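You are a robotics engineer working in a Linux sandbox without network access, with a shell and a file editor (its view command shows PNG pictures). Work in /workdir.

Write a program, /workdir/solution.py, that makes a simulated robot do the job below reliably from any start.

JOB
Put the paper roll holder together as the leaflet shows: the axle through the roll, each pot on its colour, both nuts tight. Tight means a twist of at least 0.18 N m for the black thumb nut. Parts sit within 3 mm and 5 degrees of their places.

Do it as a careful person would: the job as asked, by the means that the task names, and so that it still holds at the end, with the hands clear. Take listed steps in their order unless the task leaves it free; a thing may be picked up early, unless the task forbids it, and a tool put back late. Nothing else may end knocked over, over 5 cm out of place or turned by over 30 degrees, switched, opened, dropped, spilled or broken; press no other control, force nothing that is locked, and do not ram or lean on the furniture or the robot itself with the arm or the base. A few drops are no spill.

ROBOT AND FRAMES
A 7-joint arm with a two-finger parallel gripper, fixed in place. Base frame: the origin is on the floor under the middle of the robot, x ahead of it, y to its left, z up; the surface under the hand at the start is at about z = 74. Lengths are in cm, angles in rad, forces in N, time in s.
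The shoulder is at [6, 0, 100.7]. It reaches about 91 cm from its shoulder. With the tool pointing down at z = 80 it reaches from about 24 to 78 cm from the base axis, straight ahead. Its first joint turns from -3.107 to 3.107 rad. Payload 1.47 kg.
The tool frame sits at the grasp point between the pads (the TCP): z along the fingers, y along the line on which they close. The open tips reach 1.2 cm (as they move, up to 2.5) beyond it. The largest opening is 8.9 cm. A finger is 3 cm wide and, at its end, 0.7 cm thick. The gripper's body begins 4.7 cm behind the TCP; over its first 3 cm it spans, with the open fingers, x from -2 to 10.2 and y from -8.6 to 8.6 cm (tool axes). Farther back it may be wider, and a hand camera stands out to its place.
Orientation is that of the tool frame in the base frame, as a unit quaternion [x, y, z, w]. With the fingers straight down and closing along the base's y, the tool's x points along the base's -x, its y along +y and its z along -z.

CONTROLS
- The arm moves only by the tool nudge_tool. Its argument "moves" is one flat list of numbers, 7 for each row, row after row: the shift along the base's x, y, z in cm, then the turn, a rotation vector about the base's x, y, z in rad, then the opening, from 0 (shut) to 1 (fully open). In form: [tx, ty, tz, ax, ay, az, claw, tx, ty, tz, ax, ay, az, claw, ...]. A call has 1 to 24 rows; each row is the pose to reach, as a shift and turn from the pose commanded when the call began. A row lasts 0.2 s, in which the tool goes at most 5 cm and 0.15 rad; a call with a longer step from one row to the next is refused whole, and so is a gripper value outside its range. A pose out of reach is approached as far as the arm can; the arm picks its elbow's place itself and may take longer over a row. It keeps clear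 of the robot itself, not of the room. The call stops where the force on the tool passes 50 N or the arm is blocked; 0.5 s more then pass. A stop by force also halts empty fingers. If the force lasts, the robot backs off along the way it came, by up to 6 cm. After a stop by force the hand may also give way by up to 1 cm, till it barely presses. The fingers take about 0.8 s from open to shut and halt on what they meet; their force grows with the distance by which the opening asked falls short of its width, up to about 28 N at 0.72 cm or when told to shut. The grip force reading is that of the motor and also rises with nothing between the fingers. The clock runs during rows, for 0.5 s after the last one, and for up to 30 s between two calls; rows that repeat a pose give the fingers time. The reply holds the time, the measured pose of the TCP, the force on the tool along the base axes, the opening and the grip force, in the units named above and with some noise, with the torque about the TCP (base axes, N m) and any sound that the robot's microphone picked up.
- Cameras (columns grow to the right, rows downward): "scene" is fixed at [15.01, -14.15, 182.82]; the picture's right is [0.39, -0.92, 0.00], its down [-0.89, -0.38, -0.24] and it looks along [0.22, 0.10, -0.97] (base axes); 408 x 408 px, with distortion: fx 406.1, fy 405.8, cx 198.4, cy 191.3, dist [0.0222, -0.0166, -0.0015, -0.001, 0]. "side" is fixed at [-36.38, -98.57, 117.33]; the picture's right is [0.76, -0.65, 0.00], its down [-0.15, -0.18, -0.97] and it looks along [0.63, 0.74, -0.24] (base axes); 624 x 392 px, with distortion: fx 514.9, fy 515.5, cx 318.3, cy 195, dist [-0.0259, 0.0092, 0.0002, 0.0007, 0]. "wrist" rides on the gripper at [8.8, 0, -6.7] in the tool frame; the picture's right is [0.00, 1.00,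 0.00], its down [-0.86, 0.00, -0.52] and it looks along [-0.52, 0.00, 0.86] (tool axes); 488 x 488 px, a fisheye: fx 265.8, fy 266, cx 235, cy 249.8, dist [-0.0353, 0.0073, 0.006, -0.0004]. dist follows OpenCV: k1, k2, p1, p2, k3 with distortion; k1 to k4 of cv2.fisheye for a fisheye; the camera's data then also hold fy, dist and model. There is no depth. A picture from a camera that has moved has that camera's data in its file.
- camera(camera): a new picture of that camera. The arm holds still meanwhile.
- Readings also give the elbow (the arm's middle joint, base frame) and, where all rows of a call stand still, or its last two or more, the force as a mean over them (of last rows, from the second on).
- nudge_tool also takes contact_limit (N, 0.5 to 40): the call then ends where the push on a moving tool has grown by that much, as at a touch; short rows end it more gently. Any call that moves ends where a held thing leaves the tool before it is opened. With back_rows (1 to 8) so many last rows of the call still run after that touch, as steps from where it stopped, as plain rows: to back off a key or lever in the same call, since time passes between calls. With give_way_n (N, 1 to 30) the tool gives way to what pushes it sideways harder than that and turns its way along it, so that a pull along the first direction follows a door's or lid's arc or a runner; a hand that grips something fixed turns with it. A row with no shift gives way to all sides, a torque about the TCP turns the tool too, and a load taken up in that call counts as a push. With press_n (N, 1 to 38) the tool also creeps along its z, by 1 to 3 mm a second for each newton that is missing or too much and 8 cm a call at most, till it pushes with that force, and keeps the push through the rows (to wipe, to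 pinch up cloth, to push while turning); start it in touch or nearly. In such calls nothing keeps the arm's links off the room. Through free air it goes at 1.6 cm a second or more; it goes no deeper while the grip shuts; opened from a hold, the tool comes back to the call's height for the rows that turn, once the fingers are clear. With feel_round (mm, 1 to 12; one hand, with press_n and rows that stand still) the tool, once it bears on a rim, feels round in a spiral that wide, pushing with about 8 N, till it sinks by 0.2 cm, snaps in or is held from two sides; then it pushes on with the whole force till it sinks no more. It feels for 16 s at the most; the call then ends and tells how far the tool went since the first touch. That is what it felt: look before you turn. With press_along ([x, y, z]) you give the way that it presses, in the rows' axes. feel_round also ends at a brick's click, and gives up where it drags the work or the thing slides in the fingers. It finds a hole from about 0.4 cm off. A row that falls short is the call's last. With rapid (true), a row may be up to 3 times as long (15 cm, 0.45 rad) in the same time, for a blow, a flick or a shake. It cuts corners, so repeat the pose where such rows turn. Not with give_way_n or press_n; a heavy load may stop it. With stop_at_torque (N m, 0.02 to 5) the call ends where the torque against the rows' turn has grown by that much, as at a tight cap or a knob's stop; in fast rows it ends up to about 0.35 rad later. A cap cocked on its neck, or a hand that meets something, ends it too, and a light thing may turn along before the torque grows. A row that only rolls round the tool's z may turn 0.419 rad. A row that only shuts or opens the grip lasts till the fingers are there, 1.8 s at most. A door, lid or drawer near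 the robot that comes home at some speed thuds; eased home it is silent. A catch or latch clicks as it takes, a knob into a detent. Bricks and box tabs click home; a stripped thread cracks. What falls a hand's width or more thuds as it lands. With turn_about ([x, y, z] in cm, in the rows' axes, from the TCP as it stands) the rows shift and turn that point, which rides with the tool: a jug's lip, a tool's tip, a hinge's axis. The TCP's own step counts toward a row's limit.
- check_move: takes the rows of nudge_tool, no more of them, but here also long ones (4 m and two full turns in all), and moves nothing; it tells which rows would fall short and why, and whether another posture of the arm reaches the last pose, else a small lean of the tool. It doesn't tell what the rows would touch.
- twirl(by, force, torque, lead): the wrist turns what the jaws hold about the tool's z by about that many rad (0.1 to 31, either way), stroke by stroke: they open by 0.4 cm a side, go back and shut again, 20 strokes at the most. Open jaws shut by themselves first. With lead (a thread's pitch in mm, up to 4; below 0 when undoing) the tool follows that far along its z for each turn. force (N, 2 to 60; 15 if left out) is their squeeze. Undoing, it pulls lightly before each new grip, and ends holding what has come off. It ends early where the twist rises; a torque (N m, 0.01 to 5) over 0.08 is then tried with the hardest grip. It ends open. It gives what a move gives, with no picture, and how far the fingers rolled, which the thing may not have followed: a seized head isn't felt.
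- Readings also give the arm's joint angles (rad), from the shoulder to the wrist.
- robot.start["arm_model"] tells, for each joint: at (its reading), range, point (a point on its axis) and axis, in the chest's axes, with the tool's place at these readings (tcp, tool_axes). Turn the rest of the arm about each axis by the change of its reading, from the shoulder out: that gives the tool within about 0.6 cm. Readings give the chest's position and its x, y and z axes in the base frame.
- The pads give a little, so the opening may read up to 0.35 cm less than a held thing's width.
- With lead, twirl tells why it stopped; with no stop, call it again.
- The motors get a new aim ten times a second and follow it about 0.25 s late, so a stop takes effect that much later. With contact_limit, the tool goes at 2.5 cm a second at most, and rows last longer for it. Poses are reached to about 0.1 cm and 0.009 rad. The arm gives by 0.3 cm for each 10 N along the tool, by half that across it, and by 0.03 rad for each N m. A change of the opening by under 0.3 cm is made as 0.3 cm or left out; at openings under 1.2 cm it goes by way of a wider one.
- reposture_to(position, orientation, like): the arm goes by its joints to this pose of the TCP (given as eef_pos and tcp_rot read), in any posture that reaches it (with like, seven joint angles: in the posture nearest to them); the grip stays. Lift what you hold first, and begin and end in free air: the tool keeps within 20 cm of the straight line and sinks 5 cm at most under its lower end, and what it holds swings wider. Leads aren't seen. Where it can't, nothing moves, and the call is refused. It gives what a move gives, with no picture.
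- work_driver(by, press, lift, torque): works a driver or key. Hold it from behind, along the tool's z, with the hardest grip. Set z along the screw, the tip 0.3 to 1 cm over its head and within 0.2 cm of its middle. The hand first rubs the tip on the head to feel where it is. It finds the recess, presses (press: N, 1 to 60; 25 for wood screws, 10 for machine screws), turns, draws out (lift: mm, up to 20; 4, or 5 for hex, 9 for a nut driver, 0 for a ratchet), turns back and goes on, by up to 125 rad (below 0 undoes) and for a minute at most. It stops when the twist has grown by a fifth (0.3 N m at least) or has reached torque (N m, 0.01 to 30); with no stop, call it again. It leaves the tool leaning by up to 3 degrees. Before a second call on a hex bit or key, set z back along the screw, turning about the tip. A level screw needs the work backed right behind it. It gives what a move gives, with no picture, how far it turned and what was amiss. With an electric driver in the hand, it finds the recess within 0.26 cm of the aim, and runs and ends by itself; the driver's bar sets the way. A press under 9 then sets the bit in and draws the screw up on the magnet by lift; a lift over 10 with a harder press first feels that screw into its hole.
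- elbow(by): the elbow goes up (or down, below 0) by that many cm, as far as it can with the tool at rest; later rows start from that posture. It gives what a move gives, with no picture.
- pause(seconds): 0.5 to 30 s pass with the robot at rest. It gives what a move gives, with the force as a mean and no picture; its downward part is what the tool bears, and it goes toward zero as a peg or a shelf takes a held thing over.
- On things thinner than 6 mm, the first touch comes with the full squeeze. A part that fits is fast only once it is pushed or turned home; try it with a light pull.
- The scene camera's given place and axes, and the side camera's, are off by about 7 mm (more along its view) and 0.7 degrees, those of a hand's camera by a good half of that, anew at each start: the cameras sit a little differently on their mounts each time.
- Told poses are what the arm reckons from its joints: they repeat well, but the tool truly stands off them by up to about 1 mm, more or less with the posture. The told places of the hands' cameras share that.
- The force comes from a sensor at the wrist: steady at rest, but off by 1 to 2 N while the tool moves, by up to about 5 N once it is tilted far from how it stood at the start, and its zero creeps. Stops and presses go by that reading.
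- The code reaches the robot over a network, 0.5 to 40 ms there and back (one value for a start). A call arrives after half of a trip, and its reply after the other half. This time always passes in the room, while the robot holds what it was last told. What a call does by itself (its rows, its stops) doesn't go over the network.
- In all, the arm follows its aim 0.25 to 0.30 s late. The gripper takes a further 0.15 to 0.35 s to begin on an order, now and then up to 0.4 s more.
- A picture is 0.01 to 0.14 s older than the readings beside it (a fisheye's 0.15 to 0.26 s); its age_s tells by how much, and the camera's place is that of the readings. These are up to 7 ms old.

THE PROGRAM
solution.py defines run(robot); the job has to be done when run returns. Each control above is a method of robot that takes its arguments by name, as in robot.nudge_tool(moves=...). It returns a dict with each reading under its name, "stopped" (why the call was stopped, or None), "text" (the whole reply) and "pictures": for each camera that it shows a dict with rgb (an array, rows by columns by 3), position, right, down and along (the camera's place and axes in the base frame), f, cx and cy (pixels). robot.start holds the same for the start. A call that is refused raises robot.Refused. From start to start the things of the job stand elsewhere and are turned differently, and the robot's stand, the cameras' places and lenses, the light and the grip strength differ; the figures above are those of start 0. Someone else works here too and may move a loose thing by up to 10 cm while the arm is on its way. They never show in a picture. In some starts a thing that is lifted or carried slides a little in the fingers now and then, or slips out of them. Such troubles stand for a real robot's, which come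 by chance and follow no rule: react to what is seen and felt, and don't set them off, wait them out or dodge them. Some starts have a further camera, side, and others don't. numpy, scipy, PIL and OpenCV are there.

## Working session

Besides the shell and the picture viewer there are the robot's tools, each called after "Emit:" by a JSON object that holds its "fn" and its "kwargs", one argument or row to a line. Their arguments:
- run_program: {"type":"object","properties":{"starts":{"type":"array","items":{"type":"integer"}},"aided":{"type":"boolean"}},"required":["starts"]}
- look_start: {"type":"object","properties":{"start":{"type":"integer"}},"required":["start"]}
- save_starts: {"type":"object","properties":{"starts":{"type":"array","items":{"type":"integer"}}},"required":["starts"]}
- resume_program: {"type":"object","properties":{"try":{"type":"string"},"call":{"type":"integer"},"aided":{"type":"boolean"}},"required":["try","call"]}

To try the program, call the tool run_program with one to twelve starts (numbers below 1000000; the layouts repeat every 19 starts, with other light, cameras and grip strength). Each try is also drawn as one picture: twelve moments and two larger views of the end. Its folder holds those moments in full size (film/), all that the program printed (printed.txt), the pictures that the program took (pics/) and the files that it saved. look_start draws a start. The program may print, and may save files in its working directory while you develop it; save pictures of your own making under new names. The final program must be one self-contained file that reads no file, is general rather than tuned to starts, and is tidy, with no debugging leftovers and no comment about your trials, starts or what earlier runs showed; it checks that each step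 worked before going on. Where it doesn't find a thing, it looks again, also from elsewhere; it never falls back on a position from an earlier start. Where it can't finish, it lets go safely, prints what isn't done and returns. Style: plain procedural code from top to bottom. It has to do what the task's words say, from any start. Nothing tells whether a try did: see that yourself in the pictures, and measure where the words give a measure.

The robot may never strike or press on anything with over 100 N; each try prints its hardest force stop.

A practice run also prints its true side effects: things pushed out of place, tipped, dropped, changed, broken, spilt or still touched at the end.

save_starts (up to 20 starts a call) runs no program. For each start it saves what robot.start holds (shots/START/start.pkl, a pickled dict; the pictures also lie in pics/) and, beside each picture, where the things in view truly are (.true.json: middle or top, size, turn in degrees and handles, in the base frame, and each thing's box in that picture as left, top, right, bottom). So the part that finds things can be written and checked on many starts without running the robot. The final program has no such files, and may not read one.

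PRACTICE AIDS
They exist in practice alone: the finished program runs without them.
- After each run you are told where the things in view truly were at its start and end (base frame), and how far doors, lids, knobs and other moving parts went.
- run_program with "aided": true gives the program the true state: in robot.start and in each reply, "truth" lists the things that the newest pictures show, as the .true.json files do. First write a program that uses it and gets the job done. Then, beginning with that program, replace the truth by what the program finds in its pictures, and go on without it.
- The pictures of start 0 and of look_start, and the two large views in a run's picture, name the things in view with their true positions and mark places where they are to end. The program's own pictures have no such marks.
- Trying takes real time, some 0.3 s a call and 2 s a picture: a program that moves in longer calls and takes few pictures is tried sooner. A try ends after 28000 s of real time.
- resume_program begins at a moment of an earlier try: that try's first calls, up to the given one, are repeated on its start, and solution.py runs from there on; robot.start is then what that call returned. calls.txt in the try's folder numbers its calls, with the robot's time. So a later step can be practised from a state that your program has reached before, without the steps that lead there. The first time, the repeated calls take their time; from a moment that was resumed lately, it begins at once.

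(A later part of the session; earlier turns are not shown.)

```bash
cd /workdir; cat src/s5_look.py src/s6_handle.py
```

```text
# ---------------------------------------------------------------- looking

def viewpoint(target, yaw, tilt, distance):
    """The tool pose at which the hand camera looks at a point from a distance."""
    return shift(*target) @ tool_down(yaw, tilt) @ shift(*-carry(state["eye"], distance * Z))


def look_down(angles, reach=50):
    """Pictures from high above the table, at these bearings."""
    views = []
    for angle in angles:
        spot = carry(shift(*SHOULDER[:2], state["table"]) @ turn(angle * Z), reach * X)
        if travel(viewpoint(spot, angle, 0.54, 47)):
            views.append(take_view())
    return views


def look_at(target, count=2, distance=20, but=(), side=0 * Z):
    """Close pictures of a point from different sides, or from as near as can be to a given side."""
    options = list(product(np.arange(12) * PI / 6, (0.0, 0.35, 0.7, -0.3), (0, 9)))
    poses = np.array([viewpoint(target, yaw, tilt, distance + more) for yaw, tilt, more in options])
    eyes = (poses @ state["eye"])[:, :3, 3]
    costs = np.array([0.6 * abs(tilt) + 0.15 * more for _, tilt, more in options])
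    costs += [0 if unhidden(eye, np.array([target]), places, but)[0] else 3 for eye in eyes]
    costs -= 6 * unit(eyes - target) @ side
    views = []
    for _ in range(count):
        total = costs + [0.25 * length(turn_of(pose @ inverse(state["aim"]))) for pose in poses]
        for view in views:
            total += 3 * ramp(length(unit(eyes - target) - unit(camera_of(view)[:3, 3] - target)), 0.8, 0)
        free = (pose for pose in poses[total.argsort()] if room_at(pose) > 2.5 and posture_for(pose) is not None)
        if any(travel(pose) for pose in islice(free, 4)):
            views.append(take_view())
    return views


def set_place(name, pose):
    """Enters where a thing is, a round one with its y axis level; what is mounted on the base goes with that."""
    axis = round_axis(name)
    if axis is not None:
        pose = pose @ turn(np.arctan2(-pose[2, 1], pose[2, :3] @ np.cross(axis, Y)) * axis)
    if name == "base":
        places.update({part: pose @ inverse(places[name]) @ places[part] for part in state["mounted"]})
    places[name] = pose


def recheck(name, views):
    """Measures a thing's place on its level again; false if it should show in the pictures and does not."""
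    if sum(len(edges_in(view, name, places[name], False)[0]) for view in views) < 30:
        return True
    doubt = (0.3, 0.3, 0.003, 0.001, 0.001, 0.015)
    pose, share, _ = max([best_fit(name, [places[name]], views, doubt, rough) for rough in (0, 1.0)],
                         key=lambda entry: entry[2])
    if share > GOOD - 0.08:
        set_place(name, pose)
    return share > GOOD - 0.08


def depth_of_mouth(name, pose, views):
    """How much a lying pot's upper end looks like a mouth, which darkens towards the eye; a bottom does the opposite."""
    disc = np.c_[np.vstack([circle(radius, corners=16) for radius in (0.6, 1.2, 1.8)]), np.full(48, POT_HEIGHT / 2)]
    total = 0.0
    for view in views:
        sight = unit(carry(inverse(pose), camera_of(view)[:3, 3]) - POT_HEIGHT / 2 * Z)
        seen = disc[in_sight(view, carry(pose, disc), [name])]
        if sight[2] > 0.25 and len(seen) > 20:
            light = sample(view["image"], project(view, carry(pose, seen))).max(axis=1)
            total -= sight[2] * np.polyfit(seen[:, :2] @ unit(sight[:2]), np.log(light), 1)[0]
    return total


def right_way_round(name, pose, views):
    """The pose of a lying pot, after a look at each of its ends."""
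    for side in (-1, 1):
        views = views + look_at(carry(pose, side * POT_HEIGHT / 2 * Z), 1, 18, [name], side * pose[:3, 2])
    pose = max(pose, pose @ flips(name)[0], key=lambda way: depth_of_mouth(name, way, views))
    return fit(name, pose, views, (0.1, 0.1, 0.05, 0.01, 0.01, 0.03), 0)


def measure(name, guess):
    """Takes close pictures round a guess and enters the poses of the thing and its neighbours, if it is there."""
    spot = guess[:3, 3]
    views = look_at(spot, 2, max(20, 10 + 1.2 * MODELS[name]["radius"]), [name])
    if not views:
        return False
    for other in list(places):
        near = distance_to(other, places[other], spot[None])[0] < 8
        if near and other not in [name, "leaflet"] + state["mounted"]:
            recheck(other, views)
    best = refine(name, guess, views)
    if best[1] < 0.7:
        best = max([best] + [refine(name, start, views) for start in sweep(name, views, spot, 3, 1)],
                   key=lambda entry: entry[2])
    seated = [places["base"] @ seat for seat in seats(name) if gap(places["base"] @ seat, guess) < 0.5]
    best = rather(best_fit(name, seated, views, (0.1, 0.1, 0.03, 0.003, 0.003, 0.01), 0), best, 0.08)
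    if best[1] > GOOD:
        lying = name in POTS and abs(best[0][2, 2]) < 0.6
        set_place(name, right_way_round(name, best[0], views) if lying else best[0])
        if name in ("roll", "axle", "bar") and "roll board" in places:
            state["homes"].setdefault(name, inverse(places["roll board"]) @ best[0])
    return best[1] > GOOD


def locate(name):
    """Measures where a thing lies; if it is not where it was, looks for it nearby and then all over the table."""
    if name in places and measure(name, places[name]):
        return
    spots = [places[other][:3, 3] for other in [name] + SUPPORTS[::-1] if other in places]
    if name not in SUPPORTS:
        places.pop(name, None)
    for spot in spots:
        views = look_at(spot, 3, 32)
        if views and any(measure(name, guess) for guess in search(name, views, spot, 32)[:2]):
            return
    views = look_down(bearing(places["base"]) + np.linspace(-1.05, 1.05, 7), 58)
    if not (views and any(measure(name, guess) for guess in search(name, views, places["base"][:3, 3], 80)[:3])):
        raise Stuck("the %s is not to be seen" % name)


def find_base():
    """Finds the base from high above; gives the pictures of the table round it."""
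    start = bearing(state["aim"])
    for aside in (0, -0.9, 0.9, -1.8, 1.8):
        views = look_down([start + aside], 45)
        for guess in sweep("base", views, SHOULDER, 85, 1) if views else []:
            places["base"] = guess
            side = 1 if start + aside < bearing(guess) else -1
            views += look_down(bearing(guess) + side * np.linspace(-0.72, 0.72, 5))
            calibrate(views, 3)
            if agreement("base", places["base"], views)[0] > 0.6:
                return views
            places.clear()
            state.update(mount=np.eye(4), table=TABLE)
    raise Stuck("the base is not to be seen")


def touch_base():
    """The height of the base's top, felt with the shut finger tips."""
    spot = places["base"][:3, 3]
    pose = shift(*spot) @ shift(z=tip_reach(0)) @ tool_down(bearing(places["base"]) + PI / 2)
    set_opening(0)
    height = spot[2]
    if travel(moved(pose, 4 * Z)):
        if not move(moved(pose, 0.7 * Z), 0.6, contact_limit=4) and move(moved(pose, -0.7 * Z), 0.08, contact_limit=3):
            state["reading"] = state["robot"].pause(seconds=0.5)
            height = tool_pose()[2, 3] - tip_reach(0) + TIP_GIVE
        move_by(6 * Z)
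    set_opening(FULL_OPENING)
    return height


def enter(names, views, radius, near="base"):
    """Searches the pictures for things of one sort and enters those that show."""
    for name, pose in zip(names, search(names[0], views, places[near][:3, 3], radius, len(names))):
        set_place(name, pose)


def survey():
    """Finds the base, sets the camera right by it, and enters roughly where all else is."""
    views = find_base()
    enter(["leaflet"], views, 45)
    if "leaflet" not in places:
        enter(["leaflet"], views + look_down(bearing(places["base"]) + np.array([-0.25, 0.25]), 64), 55)
    close = look_at(places["base"][:3, 3], 3, 28)
    calibrate(views + close, 1)
    places["base"][2, 3] = touch_base()
    calibrate(views + close, 0, 0.01)
    state["calibrated"] = True
    for name in ("bar", "roll"):
        enter([name], views, 70)
        if name not in places:
            locate(name)
    middle = shift(*between(places["bar"], places["roll"], 0.5)[:2, 3], state["table"])
    for name in ("roll board", "axle"):
        guess = middle @ turn(heading(places["bar"][:3, 0]) * Z) @ rests(name)[0][0]
        pose = refine(name, moved(guess, BOARD_THICK * Z * (name == "axle")), views, 0)[0]
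        if pose is not None:
            set_place(name, pose)
    enter(["parts board"], views, 70)
    if "parts board" in places:
        views = views[1:] + look_at(places["parts board"][:3, 3], 3, 32)
        recheck("parts board", views)
    for names in [[name] for name in POTS] + [CHEEKS, NUTS]:
        enter(names, views, *((38, "parts board") if "parts board" in places else (70, "base")))
    state["holes"] = [places[name] for name in CHEEKS if name in places]


# ---------------------------------------------------------------- taking hold and putting down
# A grip is a thing's pose in the tool frame. A goal is a thing's pose together with the
# step that leads from there back to where its straight way in begins.

PLAY = 0.5          # the gap between an open finger and the thing
STAND_OFF = 6.0     # how far back the hand begins and ends its way to a grip
MOST_LEAN = 1.1


@lru_cache(maxsize=None)
def grips(name):
    """The ways to hold a thing, the plainest first: grip, width between the pads, cost."""
    every, few = sorted(range(-11, 13), key=abs), (0, 1, -1, 2, -2)
    corners = [(x, 1.95) for x in (0.6, -0.6, 1.1, -1.1)]
    # Cost, width, quarter turns about the thing's z, pitches in 15 degree steps, and the point
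    # of the thing that is gripped with its x and z between the pads.
    rows = {
        "pot": [(0, 2 * POT_RADIUS, (0,), every, 0.8 * Z, [(0, 0.3), (0, 1.1)]),
                (0.6, 2 * POT_RADIUS, (0,), every[9:], -1.0 * Z, [(0, 0.8), (0, 1.6)])],
        "cheek": [(0, CHEEK_THICK, (1, 3), every, 1.0 * Z, [(0, 0), (0, 1.4)]),
                  (0.8, CHEEK_WIDTH, (0, 2), every, 2.0 * Z, [(0, 0.5), (0, 1.85)] + corners)],
        "roll": [(0, 2 * ROLL_RADIUS, (0,), few, 1.5 * X, [(0, 0.6), (0, 1.4)])],
        "axle": [(0, 2 * AXLE_RADIUS, (0,), (2,), -2.6 * X, [(0, 1.6)]),
                 (2, 2 * AXLE_RADIUS, (0,), (0, 1), -2.6 * X, [(0, 1.2), (0, 2.0), (0.8, 2.1)])],
        "bar": [(0, BAR_WIDTH, (0,), few, 2 * X, [(0, 1.5), (0, 2.15)])],
        "nut": [(0, 2 * NUT_RADIUS, (0,), every[:13], 0 * Z, [(0, 2.1), (0, 1.6)] + corners)],
    }[kind_of(name)]
    result = []
    for cost, width, quarters, pitches, point, spots in rows:
        for quarter, pitch, (rank, (x, z)) in product(quarters, pitches, enumerate(spots)):
            grip = shift(x, 0, z) @ inverse(shift(*point) @ tool_down(quarter * PI / 2, pitch * PI / 12))
            if distance_to(name, grip, hand_cloud(width + 2 * PLAY)).min() > 0.35:
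                result.append((grip, width, cost + 0.04 * abs(pitch) + 0.25 * rank))
    return result


def holds(name, goals, grip, facing=None):
    """The tool poses that give a grip on a thing at any of the goals, and a rough cost of each."""
    poses = np.array([pose for pose, _ in goals])
    tools = (poses[:, None] @ symmetries(name) @ inverse(grip)).reshape(-1, 4, 4)
    lean, roll = np.arccos(np.clip(-tools[:, 2, 2], -1, 1)), abs(tools[:, 2, 1])
    costs = lean + 2 * roll - 0.1 * (tools[:, :2, 0] * unit(tools[:, :2, 3] - SHOULDER[:2])).sum(axis=1) + 0.1
    if facing is not None:
        costs += 1.5 * length(tools[:, :3, 0] - facing)
    return tools, np.where((lean < MOST_LEAN) & (roll < 0.55), costs, np.inf)


def strain(name, tool, width, lead):
    """What it costs that the hand has little room at a tool pose and on its ways; infinite if it has none."""
    ends = [tool, tool @ shift(z=-STAND_OFF), moved(tool, lead)]
    hand = hand_cloud(width + 2 * PLAY)
    if not all(within_reach(pose) for pose in ends):
        return np.inf
    if clearance(carry(tool, np.vstack([hand, hand_parts(round(width, 1))[0]])), [name]) < 0.15:
        return np.inf
    way = [tool @ shift(z=-0.8), tool @ shift(z=-3), moved(tool, lead / 2)] + ends[1:]
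    room = clearance(np.vstack([carry(pose, hand) for pose in way]), [name])
    if room < 0.2 or any(posture_for(pose) is None for pose in ends):
        return np.inf
    return 2.5 * max(0.0, 0.7 - room)


def best_hold(name, goals, grip, width, limit=np.inf, facing=None):
    """The cheapest tool pose below a limit for a grip at any of the goals: cost, pose and the goal's index."""
    tools, costs = holds(name, goals, grip, facing)
    best = (limit, None, None)
    for index in costs.argsort():
        if costs[index] >= best[0]:
            break
        which = index // len(symmetries(name))
        cost = costs[index] + strain(name, tools[index], width, goals[which][1])
        if cost < best[0] - 1e-6:
            best = (cost, tools[index], which)
    return best


def plan(name, pose, goals, choices):
    """The best grip that suits both a thing's pose and one of the goals: grip, width, tool pose, goal's index."""
    start = [(pose, 5 * Z)]
    least = [[holds(name, ends, grip)[1].min() for ends in (start, goals)] for grip, _, _ in choices]
    best, bound = None, np.inf
    for (grip, width, cost), (take, put) in sorted(zip(choices, least), key=lambda pair: pair[0][2] + sum(pair[1])):
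        if cost + take + put >= bound:
            break
        take, tool, _ = best_hold(name, start, grip, width, bound - cost - put)
        if tool is not None:
            put, end, which = best_hold(name, goals, grip, width, bound - cost - take)
            if end is not None:
                best, bound = (grip, width, tool, which), cost + take + put
    return best


def goals_on(anchor, goals):
    """Goals that are given in another thing's frame, in the robot's frame."""
    return [(places[anchor] @ pose, places[anchor][:3, :3] @ lead) for pose, lead in goals]


def load():
    """The name of the thing between the fingers."""
    return next(iter(held))


def holding():
    return bool(held) and state["reading"]["opening"] > 0.6 * state["width"]


def regauge(view):
    """Measures how the load sits in the fingers; it may have slid in them."""
    name, tool = load(), view["tool"]
    pose = tool @ state["grip"]
    starts = [moved(pose, 0.15 * tool[:3, :3] @ aside) for aside in (0 * X, X, Y, Z, -X, -Y, -Z)]
    same = best_fit(name, starts, [view], (0.15, 0.15, 0.15, 0.003, 0.015, 0.003), 0, tool)
    grip = inverse(tool) @ same[0] if same[1] > 0.7 else state["grip"]
    if same[1] < 0.88:
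        starts = [tool @ moved(inverse(tool) @ moved(pose, -fall * Z), 0, spin * Y)
                  for fall in np.arange(0, 3, 0.35) for spin in np.arange(-3, 4) * 0.11]
        slid = best_fit(name, starts, [view], (1, 0.1, 1, 0.003, 0.3, 0.003), 0.3, tool)
        pads = carry(tool, hand_parts(round(state["width"], 1))[0])
        clear = slid[1] > GOOD and rather(same, slid, 0.1 if slid[1] > 0.9 else 0.2) is slid
        if clear and distance_to(name, slid[0], pads).min() < 0.25:
            grip = state["grip"] = inverse(tool) @ slid[0]
    held.update({part: grip @ inverse(held[name]) @ held[part] for part in held})


def pick(name, grip, width, tool):
    """Takes a thing, after a last look at it, and lifts it clear."""
    set_opening(width + 2 * PLAY)
    if not travel(tool @ shift(z=-STAND_OFF)):
        raise Stuck("there is no way to the %s" % name)
    before = places[name]
    pose, share, _ = best_fit(name, [before], [take_view()], (0.1, 0.1, 0.003, 0.001, 0.001, 0.003), 0)
    if share < 0.3 or gap(pose, before) > 0.35:
        raise Stuck("the %s has moved" % name)
    tool = pose @ inverse(before) @ tool
    if move(tool @ shift(z=-4)) or move(tool, 0.5, contact_limit=6):
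        raise Stuck("the hand met something on its way to the %s" % name)
    if not -0.7 < set_opening(0) - width < 0.35:
        set_opening(width + 2 * PLAY)
        if name in NUTS:
            state["misses"].append(places.pop(name))
        raise Stuck("the fingers missed the %s" % name)
    state.update(grip=grip, width=width, origin=tool)
    held[name] = grip
    del places[name]
    if name == "roll":
        held["axle"] = inverse(tool) @ pose @ inverse(before) @ places.pop("axle")
    if move_by(2 * Z, 0.7) or move_by(2 * Z) or not holding():
        raise Stuck("the %s did not come up" % name)
    regauge(take_view())


def bring(anchor, goals, facing=None):
    """Carries the load to where its way in begins and looks there; gives the tool's pose at the goal."""
    for visit in range(4):
        ends = goals_on(anchor, goals)
        _, tool, which = best_hold(load(), ends, held[load()], state["width"], facing=facing)
        if tool is None:
            break
        hover = moved(tool, ends[which][1])
        near = gap(hover, state["aim"]) < 1.2 and length(turn_of(hover @ inverse(state["aim"]))) < 0.06
        arrived = not move(hover, 1.0) if near else travel(hover)
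        if not (arrived and holding()):
            break
        if near and visit:
            return tool
        view = take_view()
        regauge(view)
        if not recheck(anchor, [view]) and anchor in ("base", "roll") and not visit:
            if "roll" in held:
                break
            locate(anchor)
        goals, facing = [goals[which]], tool[:3, 0]
    raise Stuck("the %s did not get to its place" % load())


def lower(tool, depth):
    """Lowers the load until it bears; gives how much too high it then is."""
    if not move(moved(tool, (depth + 0.5) * Z), 0.5, contact_limit=5):
        move(moved(tool, -0.3 * Z), 0.2, contact_limit=5)
    if not holding():
        raise Stuck("the %s slipped out" % load())
    return tool_pose()[2, 3] - tool[2, 3]


def release():
    """Lets the load go where it is and draws the hand back."""
    for name in list(held):
        set_place(name, state["aim"] @ held.pop(name))
    set_opening(state["width"] + 2 * PLAY)
    move(state["aim"] @ shift(z=-STAND_OFF), 1.5)


def free_spots(name):
    """Two flat places with room for a thing, as an anchor and a pose on it; near the robot if possible."""
    spots = [("base", shift(x, -3)) for x in (0, -4, 4)]
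    spots += [("parts board", shift(x, y)) for x in (-9, -3, 3, 9) for y in (-7, 0, 7) if "parts board" in places]
    rated = []
    for anchor, spot in spots:
        pose = places[anchor] @ spot @ shift(z=1.5)
        rooms = [distance_to(other, places[other], pose[None, :3, 3])[0]
                 for other in places if other not in SUPPORTS + [name]]
        room = min(rooms + [gap(pose, hole) - 1 for hole in state["holes"]], default=20) - MODELS[name]["radius"]
        if room > 1 or kind_of(name) in ("roll", "axle", "bar"):
            rated.append((min(room, 7) - 0.15 * abs(length((pose[:3, 3] - SHOULDER)[:2]) - 45), anchor, spot))
    return [entry[1:] for entry in sorted(rated, key=lambda entry: -entry[0])[:2]]


def stops(name, spot):
    """Goals at which a thing can be left on a flat spot; a nut that is let go a little tipped falls flat."""
    if name in NUTS:
        ways = [turn(tip * X) for tip in (0, PI / 12, PI / 6)]
    else:
        ways = [rest @ flip for rest, _ in rests(name) for flip in [np.eye(4)] + flips(name)]
        ways = {tuple(way[2, :3].round()): way for way in ways if way[2, 2] > -0.5}.values()
    result = []
    for way, yaw in product(ways, np.arange(12) * PI / 6):
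        pose = turn(yaw * Z) @ way
        height = 0.05 - carry(pose, MODELS[name]["corners"])[:, 2].min() + 0.3 * (name in NUTS)
        result.append((spot @ moved(pose, height * Z), 3 * Z))
    return result


def parking(name):
    """Where a thing can be left for a while, as anchors with goals; a long one goes back to its own rest."""
    homes = [("roll board", [(state["homes"][name], 4 * Z)])] if name in state["homes"] else []
    return homes + [(anchor, stops(name, spot)) for anchor, spot in free_spots(name)]


def put_down(anchor, goals):
    lower(bring(anchor, goals), 0.3)
    release()


def rearrange(name, goals, choices):
    """Lays a thing down elsewhere in such a way that it can be taken to one of its goals from there."""
    for anchor, ends in parking(name):
        ends = [end for end in ends if name in NUTS or plan(name, places[anchor] @ end[0], goals, choices)]
        way = plan(name, places[name], goals_on(anchor, ends), grips(name)) if ends else None
        if way is not None:
            pick(name, *way[:3])
            return put_down(anchor, ends if name in NUTS else [ends[way[3]]])
    raise Stuck("there is no room to take hold of the %s" % name)


def free_hand():
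    """After a mishap: puts the load down, or notes where it fell, and draws the hand back."""
    if holding():
        for anchor, ends in parking(load()):
            with suppress(Stuck):
                if holding():
                    return put_down(anchor, ends)
    with suppress(Stuck):
        if holding():
            travel(moved(state["origin"], 4 * Z))
            move_by(-30 * Z, 0.5, contact_limit=4)
            return release()
    for name in list(held):
        pose = state["aim"] @ held.pop(name)
        pose[2, 3] = level_at(pose[None, :3, 3])[0] + rests(name)[-1][0][2, 3]
        set_place(name, pose)
        set_opening(state["width"] + 2 * PLAY)
    if room_at(state["aim"]) < 2:
        move(state["aim"] @ shift(z=-STAND_OFF), 1.5)
```

```bash
cd /workdir; cat src/s7_job.py src/hooks.py
```

```text
# ---------------------------------------------------------------- the steps of the leaflet
# Each step looks at how its part lies, does the next thing that is needed, and tells
# whether it found the part finished.

# How far above its seat a part is brought, and how deep its seat is from there.
WAYS_IN = {"pot": (0, RECESS_DEPTH), "cheek": (0, SLOT_DEPTH), "roll": (0, NOTCH_DEPTH + 0.4),
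           "bar": (0.65, STUD_HEIGHT - WASHER - 0.65), "nut": (NUT_TRAVEL, 0.32)}
SAG = CORE_RADIUS - AXLE_RADIUS


def seats(name):
    """The free places on the base where a part belongs."""
    kind = kind_of(name)
    axle = CHEEK_HEIGHT - SLOT_DEPTH - NOTCH_DEPTH + AXLE_RADIUS
    poses = {
        "pot": [shift(x, RECESS_Y, POT_HEIGHT / 2 - RECESS_DEPTH) for colour, x in RECESS_X.items() if colour in name],
        "cheek": [turn(half * Z) @ shift(-SLOT_X, 0, CHEEK_HEIGHT / 2 - SLOT_DEPTH) for half in (0, PI)],
        "axle": [shift(z=axle)],
        "roll": [shift(z=axle - SAG)],
        "bar": [shift(0, STUD_Y, WASHER + BAR_THICK / 2)],
        "nut": [shift(x, STUD_Y, WASHER + BAR_THICK + NUT_HEIGHT / 2) for x in (-STUD_X, STUD_X)],
    }.get(kind, [])
    twins = [places[other] for other in state["mounted"] if kind_of(other) == kind]
    return [pose for pose in poses if all(gap(places["base"] @ pose, twin) > 2 for twin in twins)]


def goals_for(name):
    above, depth = WAYS_IN[kind_of(name)]
    return [(moved(seat, above * Z), (depth + 2.5) * Z) for seat in seats(name)]


def seat_under(name, within=(0.3, 0.3, 0.3)):
    """The seat in which a part sits, true within so much along the base's axes; None if it sits in none."""
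    pose = inverse(places["base"]) @ places[name]
    for seat in seats(name):
        twist = min(length(turn_of(inverse(seat @ way) @ pose)) for way in symmetries(name))
        if twist < 0.16 and length((pose - seat)[:3, 3] / within) < 1:
            return seat
    return None


def take(name, anchor, goals, choices):
    """Picks a part up in a grip that suits a goal. If there is none, it only lays it down better and tells so."""
    ends = goals_on(anchor, goals)
    way = plan(name, places[name], ends, choices)
    if way is None:
        rearrange(name, ends, choices)
    else:
        pick(name, *way[:3])
    return way is not None


def sink(tool):
    """Lowers the load into its seat and feels round for that if it bears too soon; else lifts it again."""
    hover, depth = state["aim"], WAYS_IN[kind_of(load())][1]
    first = lower(tool, depth)
    if min(0.3, 0.5 * depth) < first < depth + 1.2:
        follow([state["aim"]] * 3, press_n=12, feel_round=3, press_along=[0, 0, -1])
    last = tool_pose()[2, 3] - tool[2, 3]
    if holding() and (last < min(0.6 * depth, 1.0) or first - last > 0.75 * depth):
        return True
    move_by((hover - state["aim"])[2, 3] * Z, 0.5)
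    return False


def mount(name):
    """Sets a pot, a cheek or the bar into its seat."""
    locate(name)
    if seat_under(name) is not None:
        return True
    if take(name, "base", goals_for(name), grips(name)):
        if not any(sink(bring("base", goals_for(name))) for _ in range(3)):
            raise Stuck("the %s does not go into its seat" % name)
        release()
    return False


def axle_in(roll, views, reach):
    """The axle's pose in a roll, by the ends that stick out; None if none shows."""
    starts = [moved(roll @ shift(x), -SAG * Z) for x in np.arange(-reach, reach + 0.1, 0.3)]
    pose, _, merit = best_fit("axle", starts, views, (1, 0.1, 0.1, 0.001, 0.003, 0.003), 0, roll)
    return pose if merit > 2 else None


def axle_offset():
    """How far along the roll the axle's middle is from the roll's; infinite unless it lies in the core."""
    pose = inverse(places["roll"]) @ places["axle"]
    return pose[0, 3] if length(pose[1:3, 3]) < 0.7 and abs(pose[0, 0]) > 0.99 else np.inf


def find_axle():
    """Measures where the axle is, in the roll or outside it."""
    if "axle" not in places or state["threaded"]:
        views = []
        for side in (-1, 1):
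            views += look_at(carry(places["roll"], side * AXLE_LENGTH / 2 * X), 1, 18, ["axle"])
        recheck("roll", views)
        pose = axle_in(places["roll"], views, 12)
        if pose is not None:
            return set_place("axle", pose)
    state["threaded"] = False
    return locate("axle")


def feed_axle():
    """Leads the axle half way into the roll."""
    goals = [(turn(half * Z) @ shift(0.2 - ROLL_LENGTH / 2), -14.2 * np.cos(half) * X) for half in (0, PI)]
    if not take("axle", "roll", goals, grips("axle")):
        return False
    for y, z in ((0, 0), (0, 0.2), (0, -0.2), (0.2, 0), (-0.2, 0), (0, 0.4), (0, -0.4)):
        tool = bring("roll", goals)
        hover, roll = state["aim"], places["roll"]
        aside = roll[:3, :3] @ (0, y, z)
        stopped = move(moved(hover, aside)) or move(moved(between(hover, tool, 0.27), aside), 0.3, contact_limit=2.5)
        if not stopped and recheck("roll", [take_view()]) and gap(roll, places["roll"]) < 0.5:
            if not move(tool, 0.8, contact_limit=4):
                state["threaded"] = True
                release()
                return True
        if not holding():
            break
        move(hover, 1.0)
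    raise Stuck("the axle does not go into the roll")


def push_axle():
    """Pushes the axle to the middle of the roll with a corner of the shut fingers."""
    offset = axle_offset()
    end = places["roll"] @ turn((offset > 0) * PI * Z) @ shift(-AXLE_LENGTH / 2, 0, -SAG - 0.1)
    lead = -(abs(offset) + 1.5) * end[:3, 0]
    for pitch, way in product((0, 0.25, 0.5), (1, -1)):
        tool = end @ tool_down((way < 0) * PI, way * pitch) @ shift(-1.5 * way, 0, -tip_reach(0))
        if strain("axle", tool, 0, lead) < np.inf:
            set_opening(0)
            if travel(moved(tool, lead + 4 * Z)) and not move(moved(tool, lead), 0.5, contact_limit=5):
                move(tool, 0.5, contact_limit=5)
                move_by(0.6 * unit(lead))
                places["axle"] = moved(places["axle"], abs(offset) * end[:3, 0])
                state["threaded"] = True
                move_by(6 * Z)
                return
    raise Stuck("there is no way to push the axle in")


def hang_roll():
    """Lowers the held roll so that the axle's ends go into the cheeks, and slides it to the middle."""
    for _ in range(3):
        tool = bring("base", goals_for("roll"))
        view = take_view()
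        axle = axle_in(view["tool"] @ held["roll"], [view], 1.2)
        if axle is not None:
            held["axle"] = inverse(view["tool"]) @ axle
        offset = (inverse(places["base"]) @ tool @ held["axle"])[0, 3]
        if abs(offset) > 0.75:
            break
        aside = np.clip(offset, -0.5, 0.5) * places["base"][:3, 0]
        if not move_by(-aside) and sink(moved(tool, -aside)):
            move_by(SAG * Z)
            move_by(aside, 0.15, contact_limit=4)
            move_by(-SAG * Z, 0.1, contact_limit=3)
            state["hangs"] += 1
            return release()
    raise Stuck("the axle does not go into the cheeks")


def mount_roll(name):
    """Puts the axle through the roll and hangs both in the cheeks, the roll in the middle."""
    locate(name)
    if seat_under(name, (1.2, 0.35, 0.35)) is None:
        find_axle()
    else:
        set_place("axle", places["base"] @ seats("axle")[0])
        if abs(axle_offset()) < 0.1 + 0.15 * state["hangs"]:
            state["mounted"].append("axle")
            return True
    offset = abs(axle_offset())
    if offset < 0.55 or seat_under("axle") is not None:
        if take(name, "base", goals_for(name), grips(name)):
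            hang_roll()
    elif offset < ROLL_LENGTH / 2 + 1 or feed_axle():
        push_axle()
    return False


def free_turn(spot):
    """The tool's pose over a spot with the last joint at zero, and the widest free range of that joint."""
    tool = shift(*spot) @ tool_down(bearing(shift(*spot)))
    joints = posture_for(tool)
    if joints is None:
        raise Stuck("a stud is out of reach")
    tool = tool @ turn(-joints[6] * Z)
    hand = hand_cloud(2 * NUT_RADIUS + 2 * PLAY)
    widest, angles = [0.0], []
    for angle in np.linspace(-2.7, 2.7, 28):
        free = clearance(carry(tool @ turn(angle * Z), hand), NUTS + ["base", "bar"]) > 0.5
        angles = angles + [angle] if free else []
        widest = max(widest, angles, key=len)
    return tool, widest[0], widest[-1]


def roll_to(angle, **options):
    """Turns the tool about its own axis until the last joint has an angle; gives the turn and why it stopped."""
    start, before = state["aim"], state["reading"]["joint angles"][6]
    steps = np.linspace(0, angle - before, int(abs(angle - before) / 0.38) + 2)[1:]
    stopped = follow([start @ turn(step * Z) for step in steps], **options)
    return state["reading"]["joint angles"][6] - before, stopped


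def start_nut(name):
    """Sets the held nut on a stud and turns it until its thread holds against a light pull."""
    goals = goals_for(name)
    which = best_hold(name, goals_on("base", goals), held[name], state["width"])[2] or 0
    for _ in range(3):
        tool, first, last = free_turn(carry(places["base"] @ goals[which][0], 1.5 * Z))
        tool = bring("base", [goals[which]], (tool @ turn(first * Z))[:3, 0])
        if tool[2, 2] > -0.997 or abs(held[name][0, 3]) > 0.3:
            break
        hover, unloaded = state["aim"], state["reading"]["contact_force"][2]
        if sink(tool):
            roll_to(last, stop_at_torque=0.12)
            for _ in range(9):
                move_by(0.05 * Z)
                if state["reading"]["contact_force"][2] < unloaded - 2:
                    move_by(-0.08 * Z)
                    return set_place(name, state["aim"] @ held.pop(name))
            move_by((hover - state["aim"])[2, 3] * Z, 0.5)
    raise Stuck("the %s does not catch the thread" % name)


def screw_down(name):
    """Runs the nut between the fingers down its stud, stroke by stroke, and tightens it."""
    _, first, last = free_turn(state["aim"][:3, 3] - NUT_TRAVEL * Z)
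    turned, total, stopped = 0.0, 0.0, None
    while not stopped and total < 3 * PI * NUT_TRAVEL / NUT_PITCH:
        set_opening(2 * NUT_RADIUS + 2 * PLAY)
        move_by(-turned * NUT_PITCH / (2 * PI) * Z, contact_limit=3)
        if roll_to(first)[1] or set_opening(0) < NUT_RADIUS:
            break
        turned, stopped = roll_to(last, stop_at_torque=0.12)
        total += max(turned, 1)
    for torque in (0.27, 0.22, 0.19) if stopped else ():
        set_opening(2 * NUT_RADIUS + 2 * PLAY)
        roll_to((first + last) / 2)
        command("twirl", None, by=1.2, lead=10 * NUT_PITCH, torque=torque)
        if "torque asked for" in state["reading"]["text"]:
            state["tight"].append(name)
            break
    set_opening(2 * NUT_RADIUS + 2 * PLAY)
    move_by(STAND_OFF * Z, 1.5)


def mount_nut(name):
    """Screws a nut onto a stud until it is tight."""
    locate(name)
    if name in state["tight"] and seat_under(name) is not None:
        return True
    straight = grips(name)[:1]
    seat = seat_under(name, (0.5, 0.5, NUT_TRAVEL + 0.1))
    if seat is not None:
        height = straight[0][0][2, 3] + places[name][2, 3]
        tool, first, last = free_turn([*(places["base"] @ seat)[:2, 3], height])
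        tool = tool @ turn((first + last) / 2 * Z)
        set_opening(2 * NUT_RADIUS + 2 * PLAY)
        if not travel(moved(tool, STAND_OFF * Z)) or move(tool, 0.5, contact_limit=5):
            raise Stuck("there is no way to the %s" % name)
    elif take(name, "base", goals_for(name), straight):
        start_nut(name)
    else:
        return False
    screw_down(name)
    return False


def work(names, step):
    """Repeats a step on each of some parts until it is finished; after a mishap the next part has its turn."""
    queue = [name for name in names if name not in state["mounted"]]
    queue.sort(key=lambda name: places[name][2, 2] if name in places else 2)
    for _ in range(10 + 5 * len(queue)):
        if not queue:
            return
        try:
            if step(queue[0]):
                state["mounted"].append(queue.pop(0))
        except (Stuck, state["robot"].Refused) as trouble:
            print("Setback:", trouble)
            free_hand()
            locate("base")
            queue.append(queue.pop(0))
    if queue:
        raise Stuck("giving up on the " + " and the ".join(queue))


def inspect():
    """Looks the work over, and strikes from the mounted parts those that no longer show where they were."""
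    views = look_at(places["base"][:3, 3], 3, 30)
    recheck("base", views)
    for name in [name for name in state["mounted"] if name != "axle"]:
        if best_fit(name, [places[name]], views, (0.1, 0.1, 0.1, 0.01, 0.01, 0.01), 0)[1] < 0.35:
            state["mounted"].remove(name)
    if "roll" not in state["mounted"]:
        state["mounted"].remove("axle")


def run(robot):
    begin(robot)
    parts = POTS + CHEEKS + ["axle", "roll", "bar"] + NUTS
    try:
        survey()
        for last in (False, True):
            work(POTS, mount)
            work(CHEEKS, mount)
            work(["roll"], mount_roll)
            work(["bar"], mount)
            work(NUTS, mount_nut)
            if not last:
                inspect()
    except (Stuck, robot.Refused) as trouble:
        print("Stopped:", trouble)
        free_hand()
    move(lifted(state["aim"], 20, 8))
    missing = [name for name in parts if name not in state["mounted"]]
    print("Not done: " + ", ".join(missing) if missing else "The paper roll holder is put together.")


np.set_printoptions(precision=2,suppress=True,linewidth=200)
import pickle,time as _time,traceback as _tb
LOG=open('log.txt','w'); _n=[0,0]; _T={}
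def log(*a):
    LOG.write('[%d t%.0f c%.0f] '%(_n[1],state['reading']['time'],_time.process_time())+' '.join(str(x) for x in a)+'\n'); LOG.flush()
def desc(p): return '%s yaw%.1f tilt%.1f'%(p[:3,3],np.degrees(heading(p[:3,0])),np.degrees(np.arccos(np.clip(p[2,2],-1,1))))
def tdesc(t): return '%s hd%.0f lean%.0f'%(t[:3,3],np.degrees(heading(t[:3,0])),np.degrees(np.arccos(-t[2,2].clip(-1,1))))
_KEY={'base':'holder base','leaflet':'leaflet','bar':'guide bar','roll':'drawing','axle':'axle','board':'board','cheek':'cheek','nut':'nut'}
def terr(n,p):
    T=[t for t in state.get('truth') or [] if (n.split()[0]+' crayon' if 'pot' in n else _KEY[kind_of(n)]) in t['name']]
    if not T: return ''
    t=min(T,key=lambda t:length(np.array(t['centre'])-p[:3,3]))
    return 'ERR%s y%s t%s'%(p[:3,3]-t['centre'],t['yaw'],t['tilt'])
_command=command
def command(control,aim,**a):
    s=_command(control,aim,**a); _n[1]+=1; r=state['reading']
    LOG.write('   . %d %s %s t%.0f %s F%s M%s w%.2f j%.2f %s\n'%(_n[1],control,{k:v for k,v in a.items() if k not in('moves','position','like','orientation')} or '',r['time'],np.array(r['eef_pos']),np.array(r['contact_force']),np.array(r['moment']),r['opening'],r['joint angles'][6],(r['stopped'] or '')+(' || '+r['text'].split('chest axes')[-1][55:600].replace('\n',' | ') if control=='twirl' or 'feel_round' in a or 'sound' in r['text'] or 'microphone' in r['text'] else ''))); LOG.flush(); return s
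def take_view():
    state["reading"] = state["robot"].pause(seconds=0.5)
    r=state["robot"].camera(camera="wrist"); _n[1]+=2
    d=dict(state['reading']); d.update(r); d.update(places=dict(places),held=dict(held),state={k:(list(v) if isinstance(v,list) else v) for k,v in state.items() if k not in('robot','reading','truth')},mount=state['mount'],table=state['table'],calibrated=state['calibrated'])
    pickle.dump(d,open('v%03d.pkl'%_n[0],'wb')); LOG.write('   . %d view v%03d\n'%(_n[1],_n[0])); _n[0]+=1
    state['truth']=r.get('truth')
    return make_view(r["pictures"]["wrist"], tool_pose(), state["reading"]["opening"])
def _wrap(name,after=None,before=None):
    f=globals()[name]
    def g(*a,**k):
        if before: before(*a,**k)
        r=f(*a,**k)
        if after: after(r,*a,**k)
        return r
    globals()[name]=g
def _snap(tag):
    pickle.dump(dict(places=dict(places),held=dict(held),state={k:v for k,v in state.items() if k not in('robot','reading','truth')}),open('state%04d.pkl'%_n[1],'wb')); log('==== STEP',tag)
_last={}
_wrap('refine',lambda r,n,*a,**k:_last.update(share=r[1]))
_wrap('survey',lambda r:[log('survey',n,desc(p)) for n,p in places.items()])
_wrap('measure',lambda r,n,g:log('measure',n,r,'%.2f'%_last.get('share',0),*((desc(places[n]),terr(n,places[n])) if r else (desc(g),))))
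_wrap('recheck',lambda r,n,v:log(' recheck',n,r,desc(places[n]),terr(n,places[n])) if n in('base','roll') or not r else 0)
_wrap('regauge',lambda r,v:log(' regauge',load(),held[load()][:3,3],terr(load(),v['tool']@held[load()])))
_wrap('pick',None,lambda n,g,w,t:log('pick',n,w,g[:3,3],tdesc(t)))
_wrap('bring',lambda r,*a,**k:log('brought',load(),tdesc(r)))
_wrap('lower',lambda r,*a:log('lower short %.2f'%r))
_wrap('sink',lambda r,*a:log('sink',r))
_wrap('travel',lambda r,g:0 if r else log(' travel failed',tdesc(g)))
_wrap('axle_in',lambda r,roll,*a:log('axle_in',None if r is None else ((inverse(roll)@r)[:3,3],terr('axle',r))))
_wrap('free_turn',lambda r,*a:log('free_turn',r[1:]))
for _f in ('rearrange','free_hand','release','inspect','feed_axle','push_axle','screw_down'): _wrap(_f,None,lambda *a,_f=_f:log(_f,*a[:1]))
for _f in ('mount','mount_roll','mount_nut'): _wrap(_f,lambda r,n:log('DONE',n) if r else 0,_snap)
_print=print
class Abort(Exception): pass
def print(*a):
    log('PRINT',*a); _print(*a)
    if a[0]=='Setback:':
        _T[str(a[1])]=_T.get(str(a[1]),0)+1
        if _T[str(a[1])]>=3 or sum(_T.values())>=7: raise Abort()
def _limit(n):
    _T2[n]=_T2.get(n,0)+1
    if _T2[n]>7 or state['reading']['time']>LIMIT: raise Abort()
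_T2={}; LIMIT=2300
for _f in ('mount','mount_roll','mount_nut'): _wrap(_f,None,_limit)
_wrap('rather',lambda r,a,b,m:log('  slid? %.2f %.2f'%(a[1],b[1])) if held and sys._getframe(2).f_code.co_name=='regauge' else 0)
import sys
_work=work
def work(names,step):
    try: _work(names,step)
    except Abort:
        log('ABORT step',names); _print('ABORT step',names); _T.clear(); _T2[0]=_T2.get(0,0)+1
        if _T2[0]>1 or state['reading']['time']>LIMIT: raise
        free_hand(); state['mounted']+=[n for n in names if n not in state['mounted'] and n in places]
_run=run
def run(robot):
    try: _run(robot)
    except Abort: log('ABORT'); _print('ABORT')
    except Exception: log(_tb.format_exc()); raise
```

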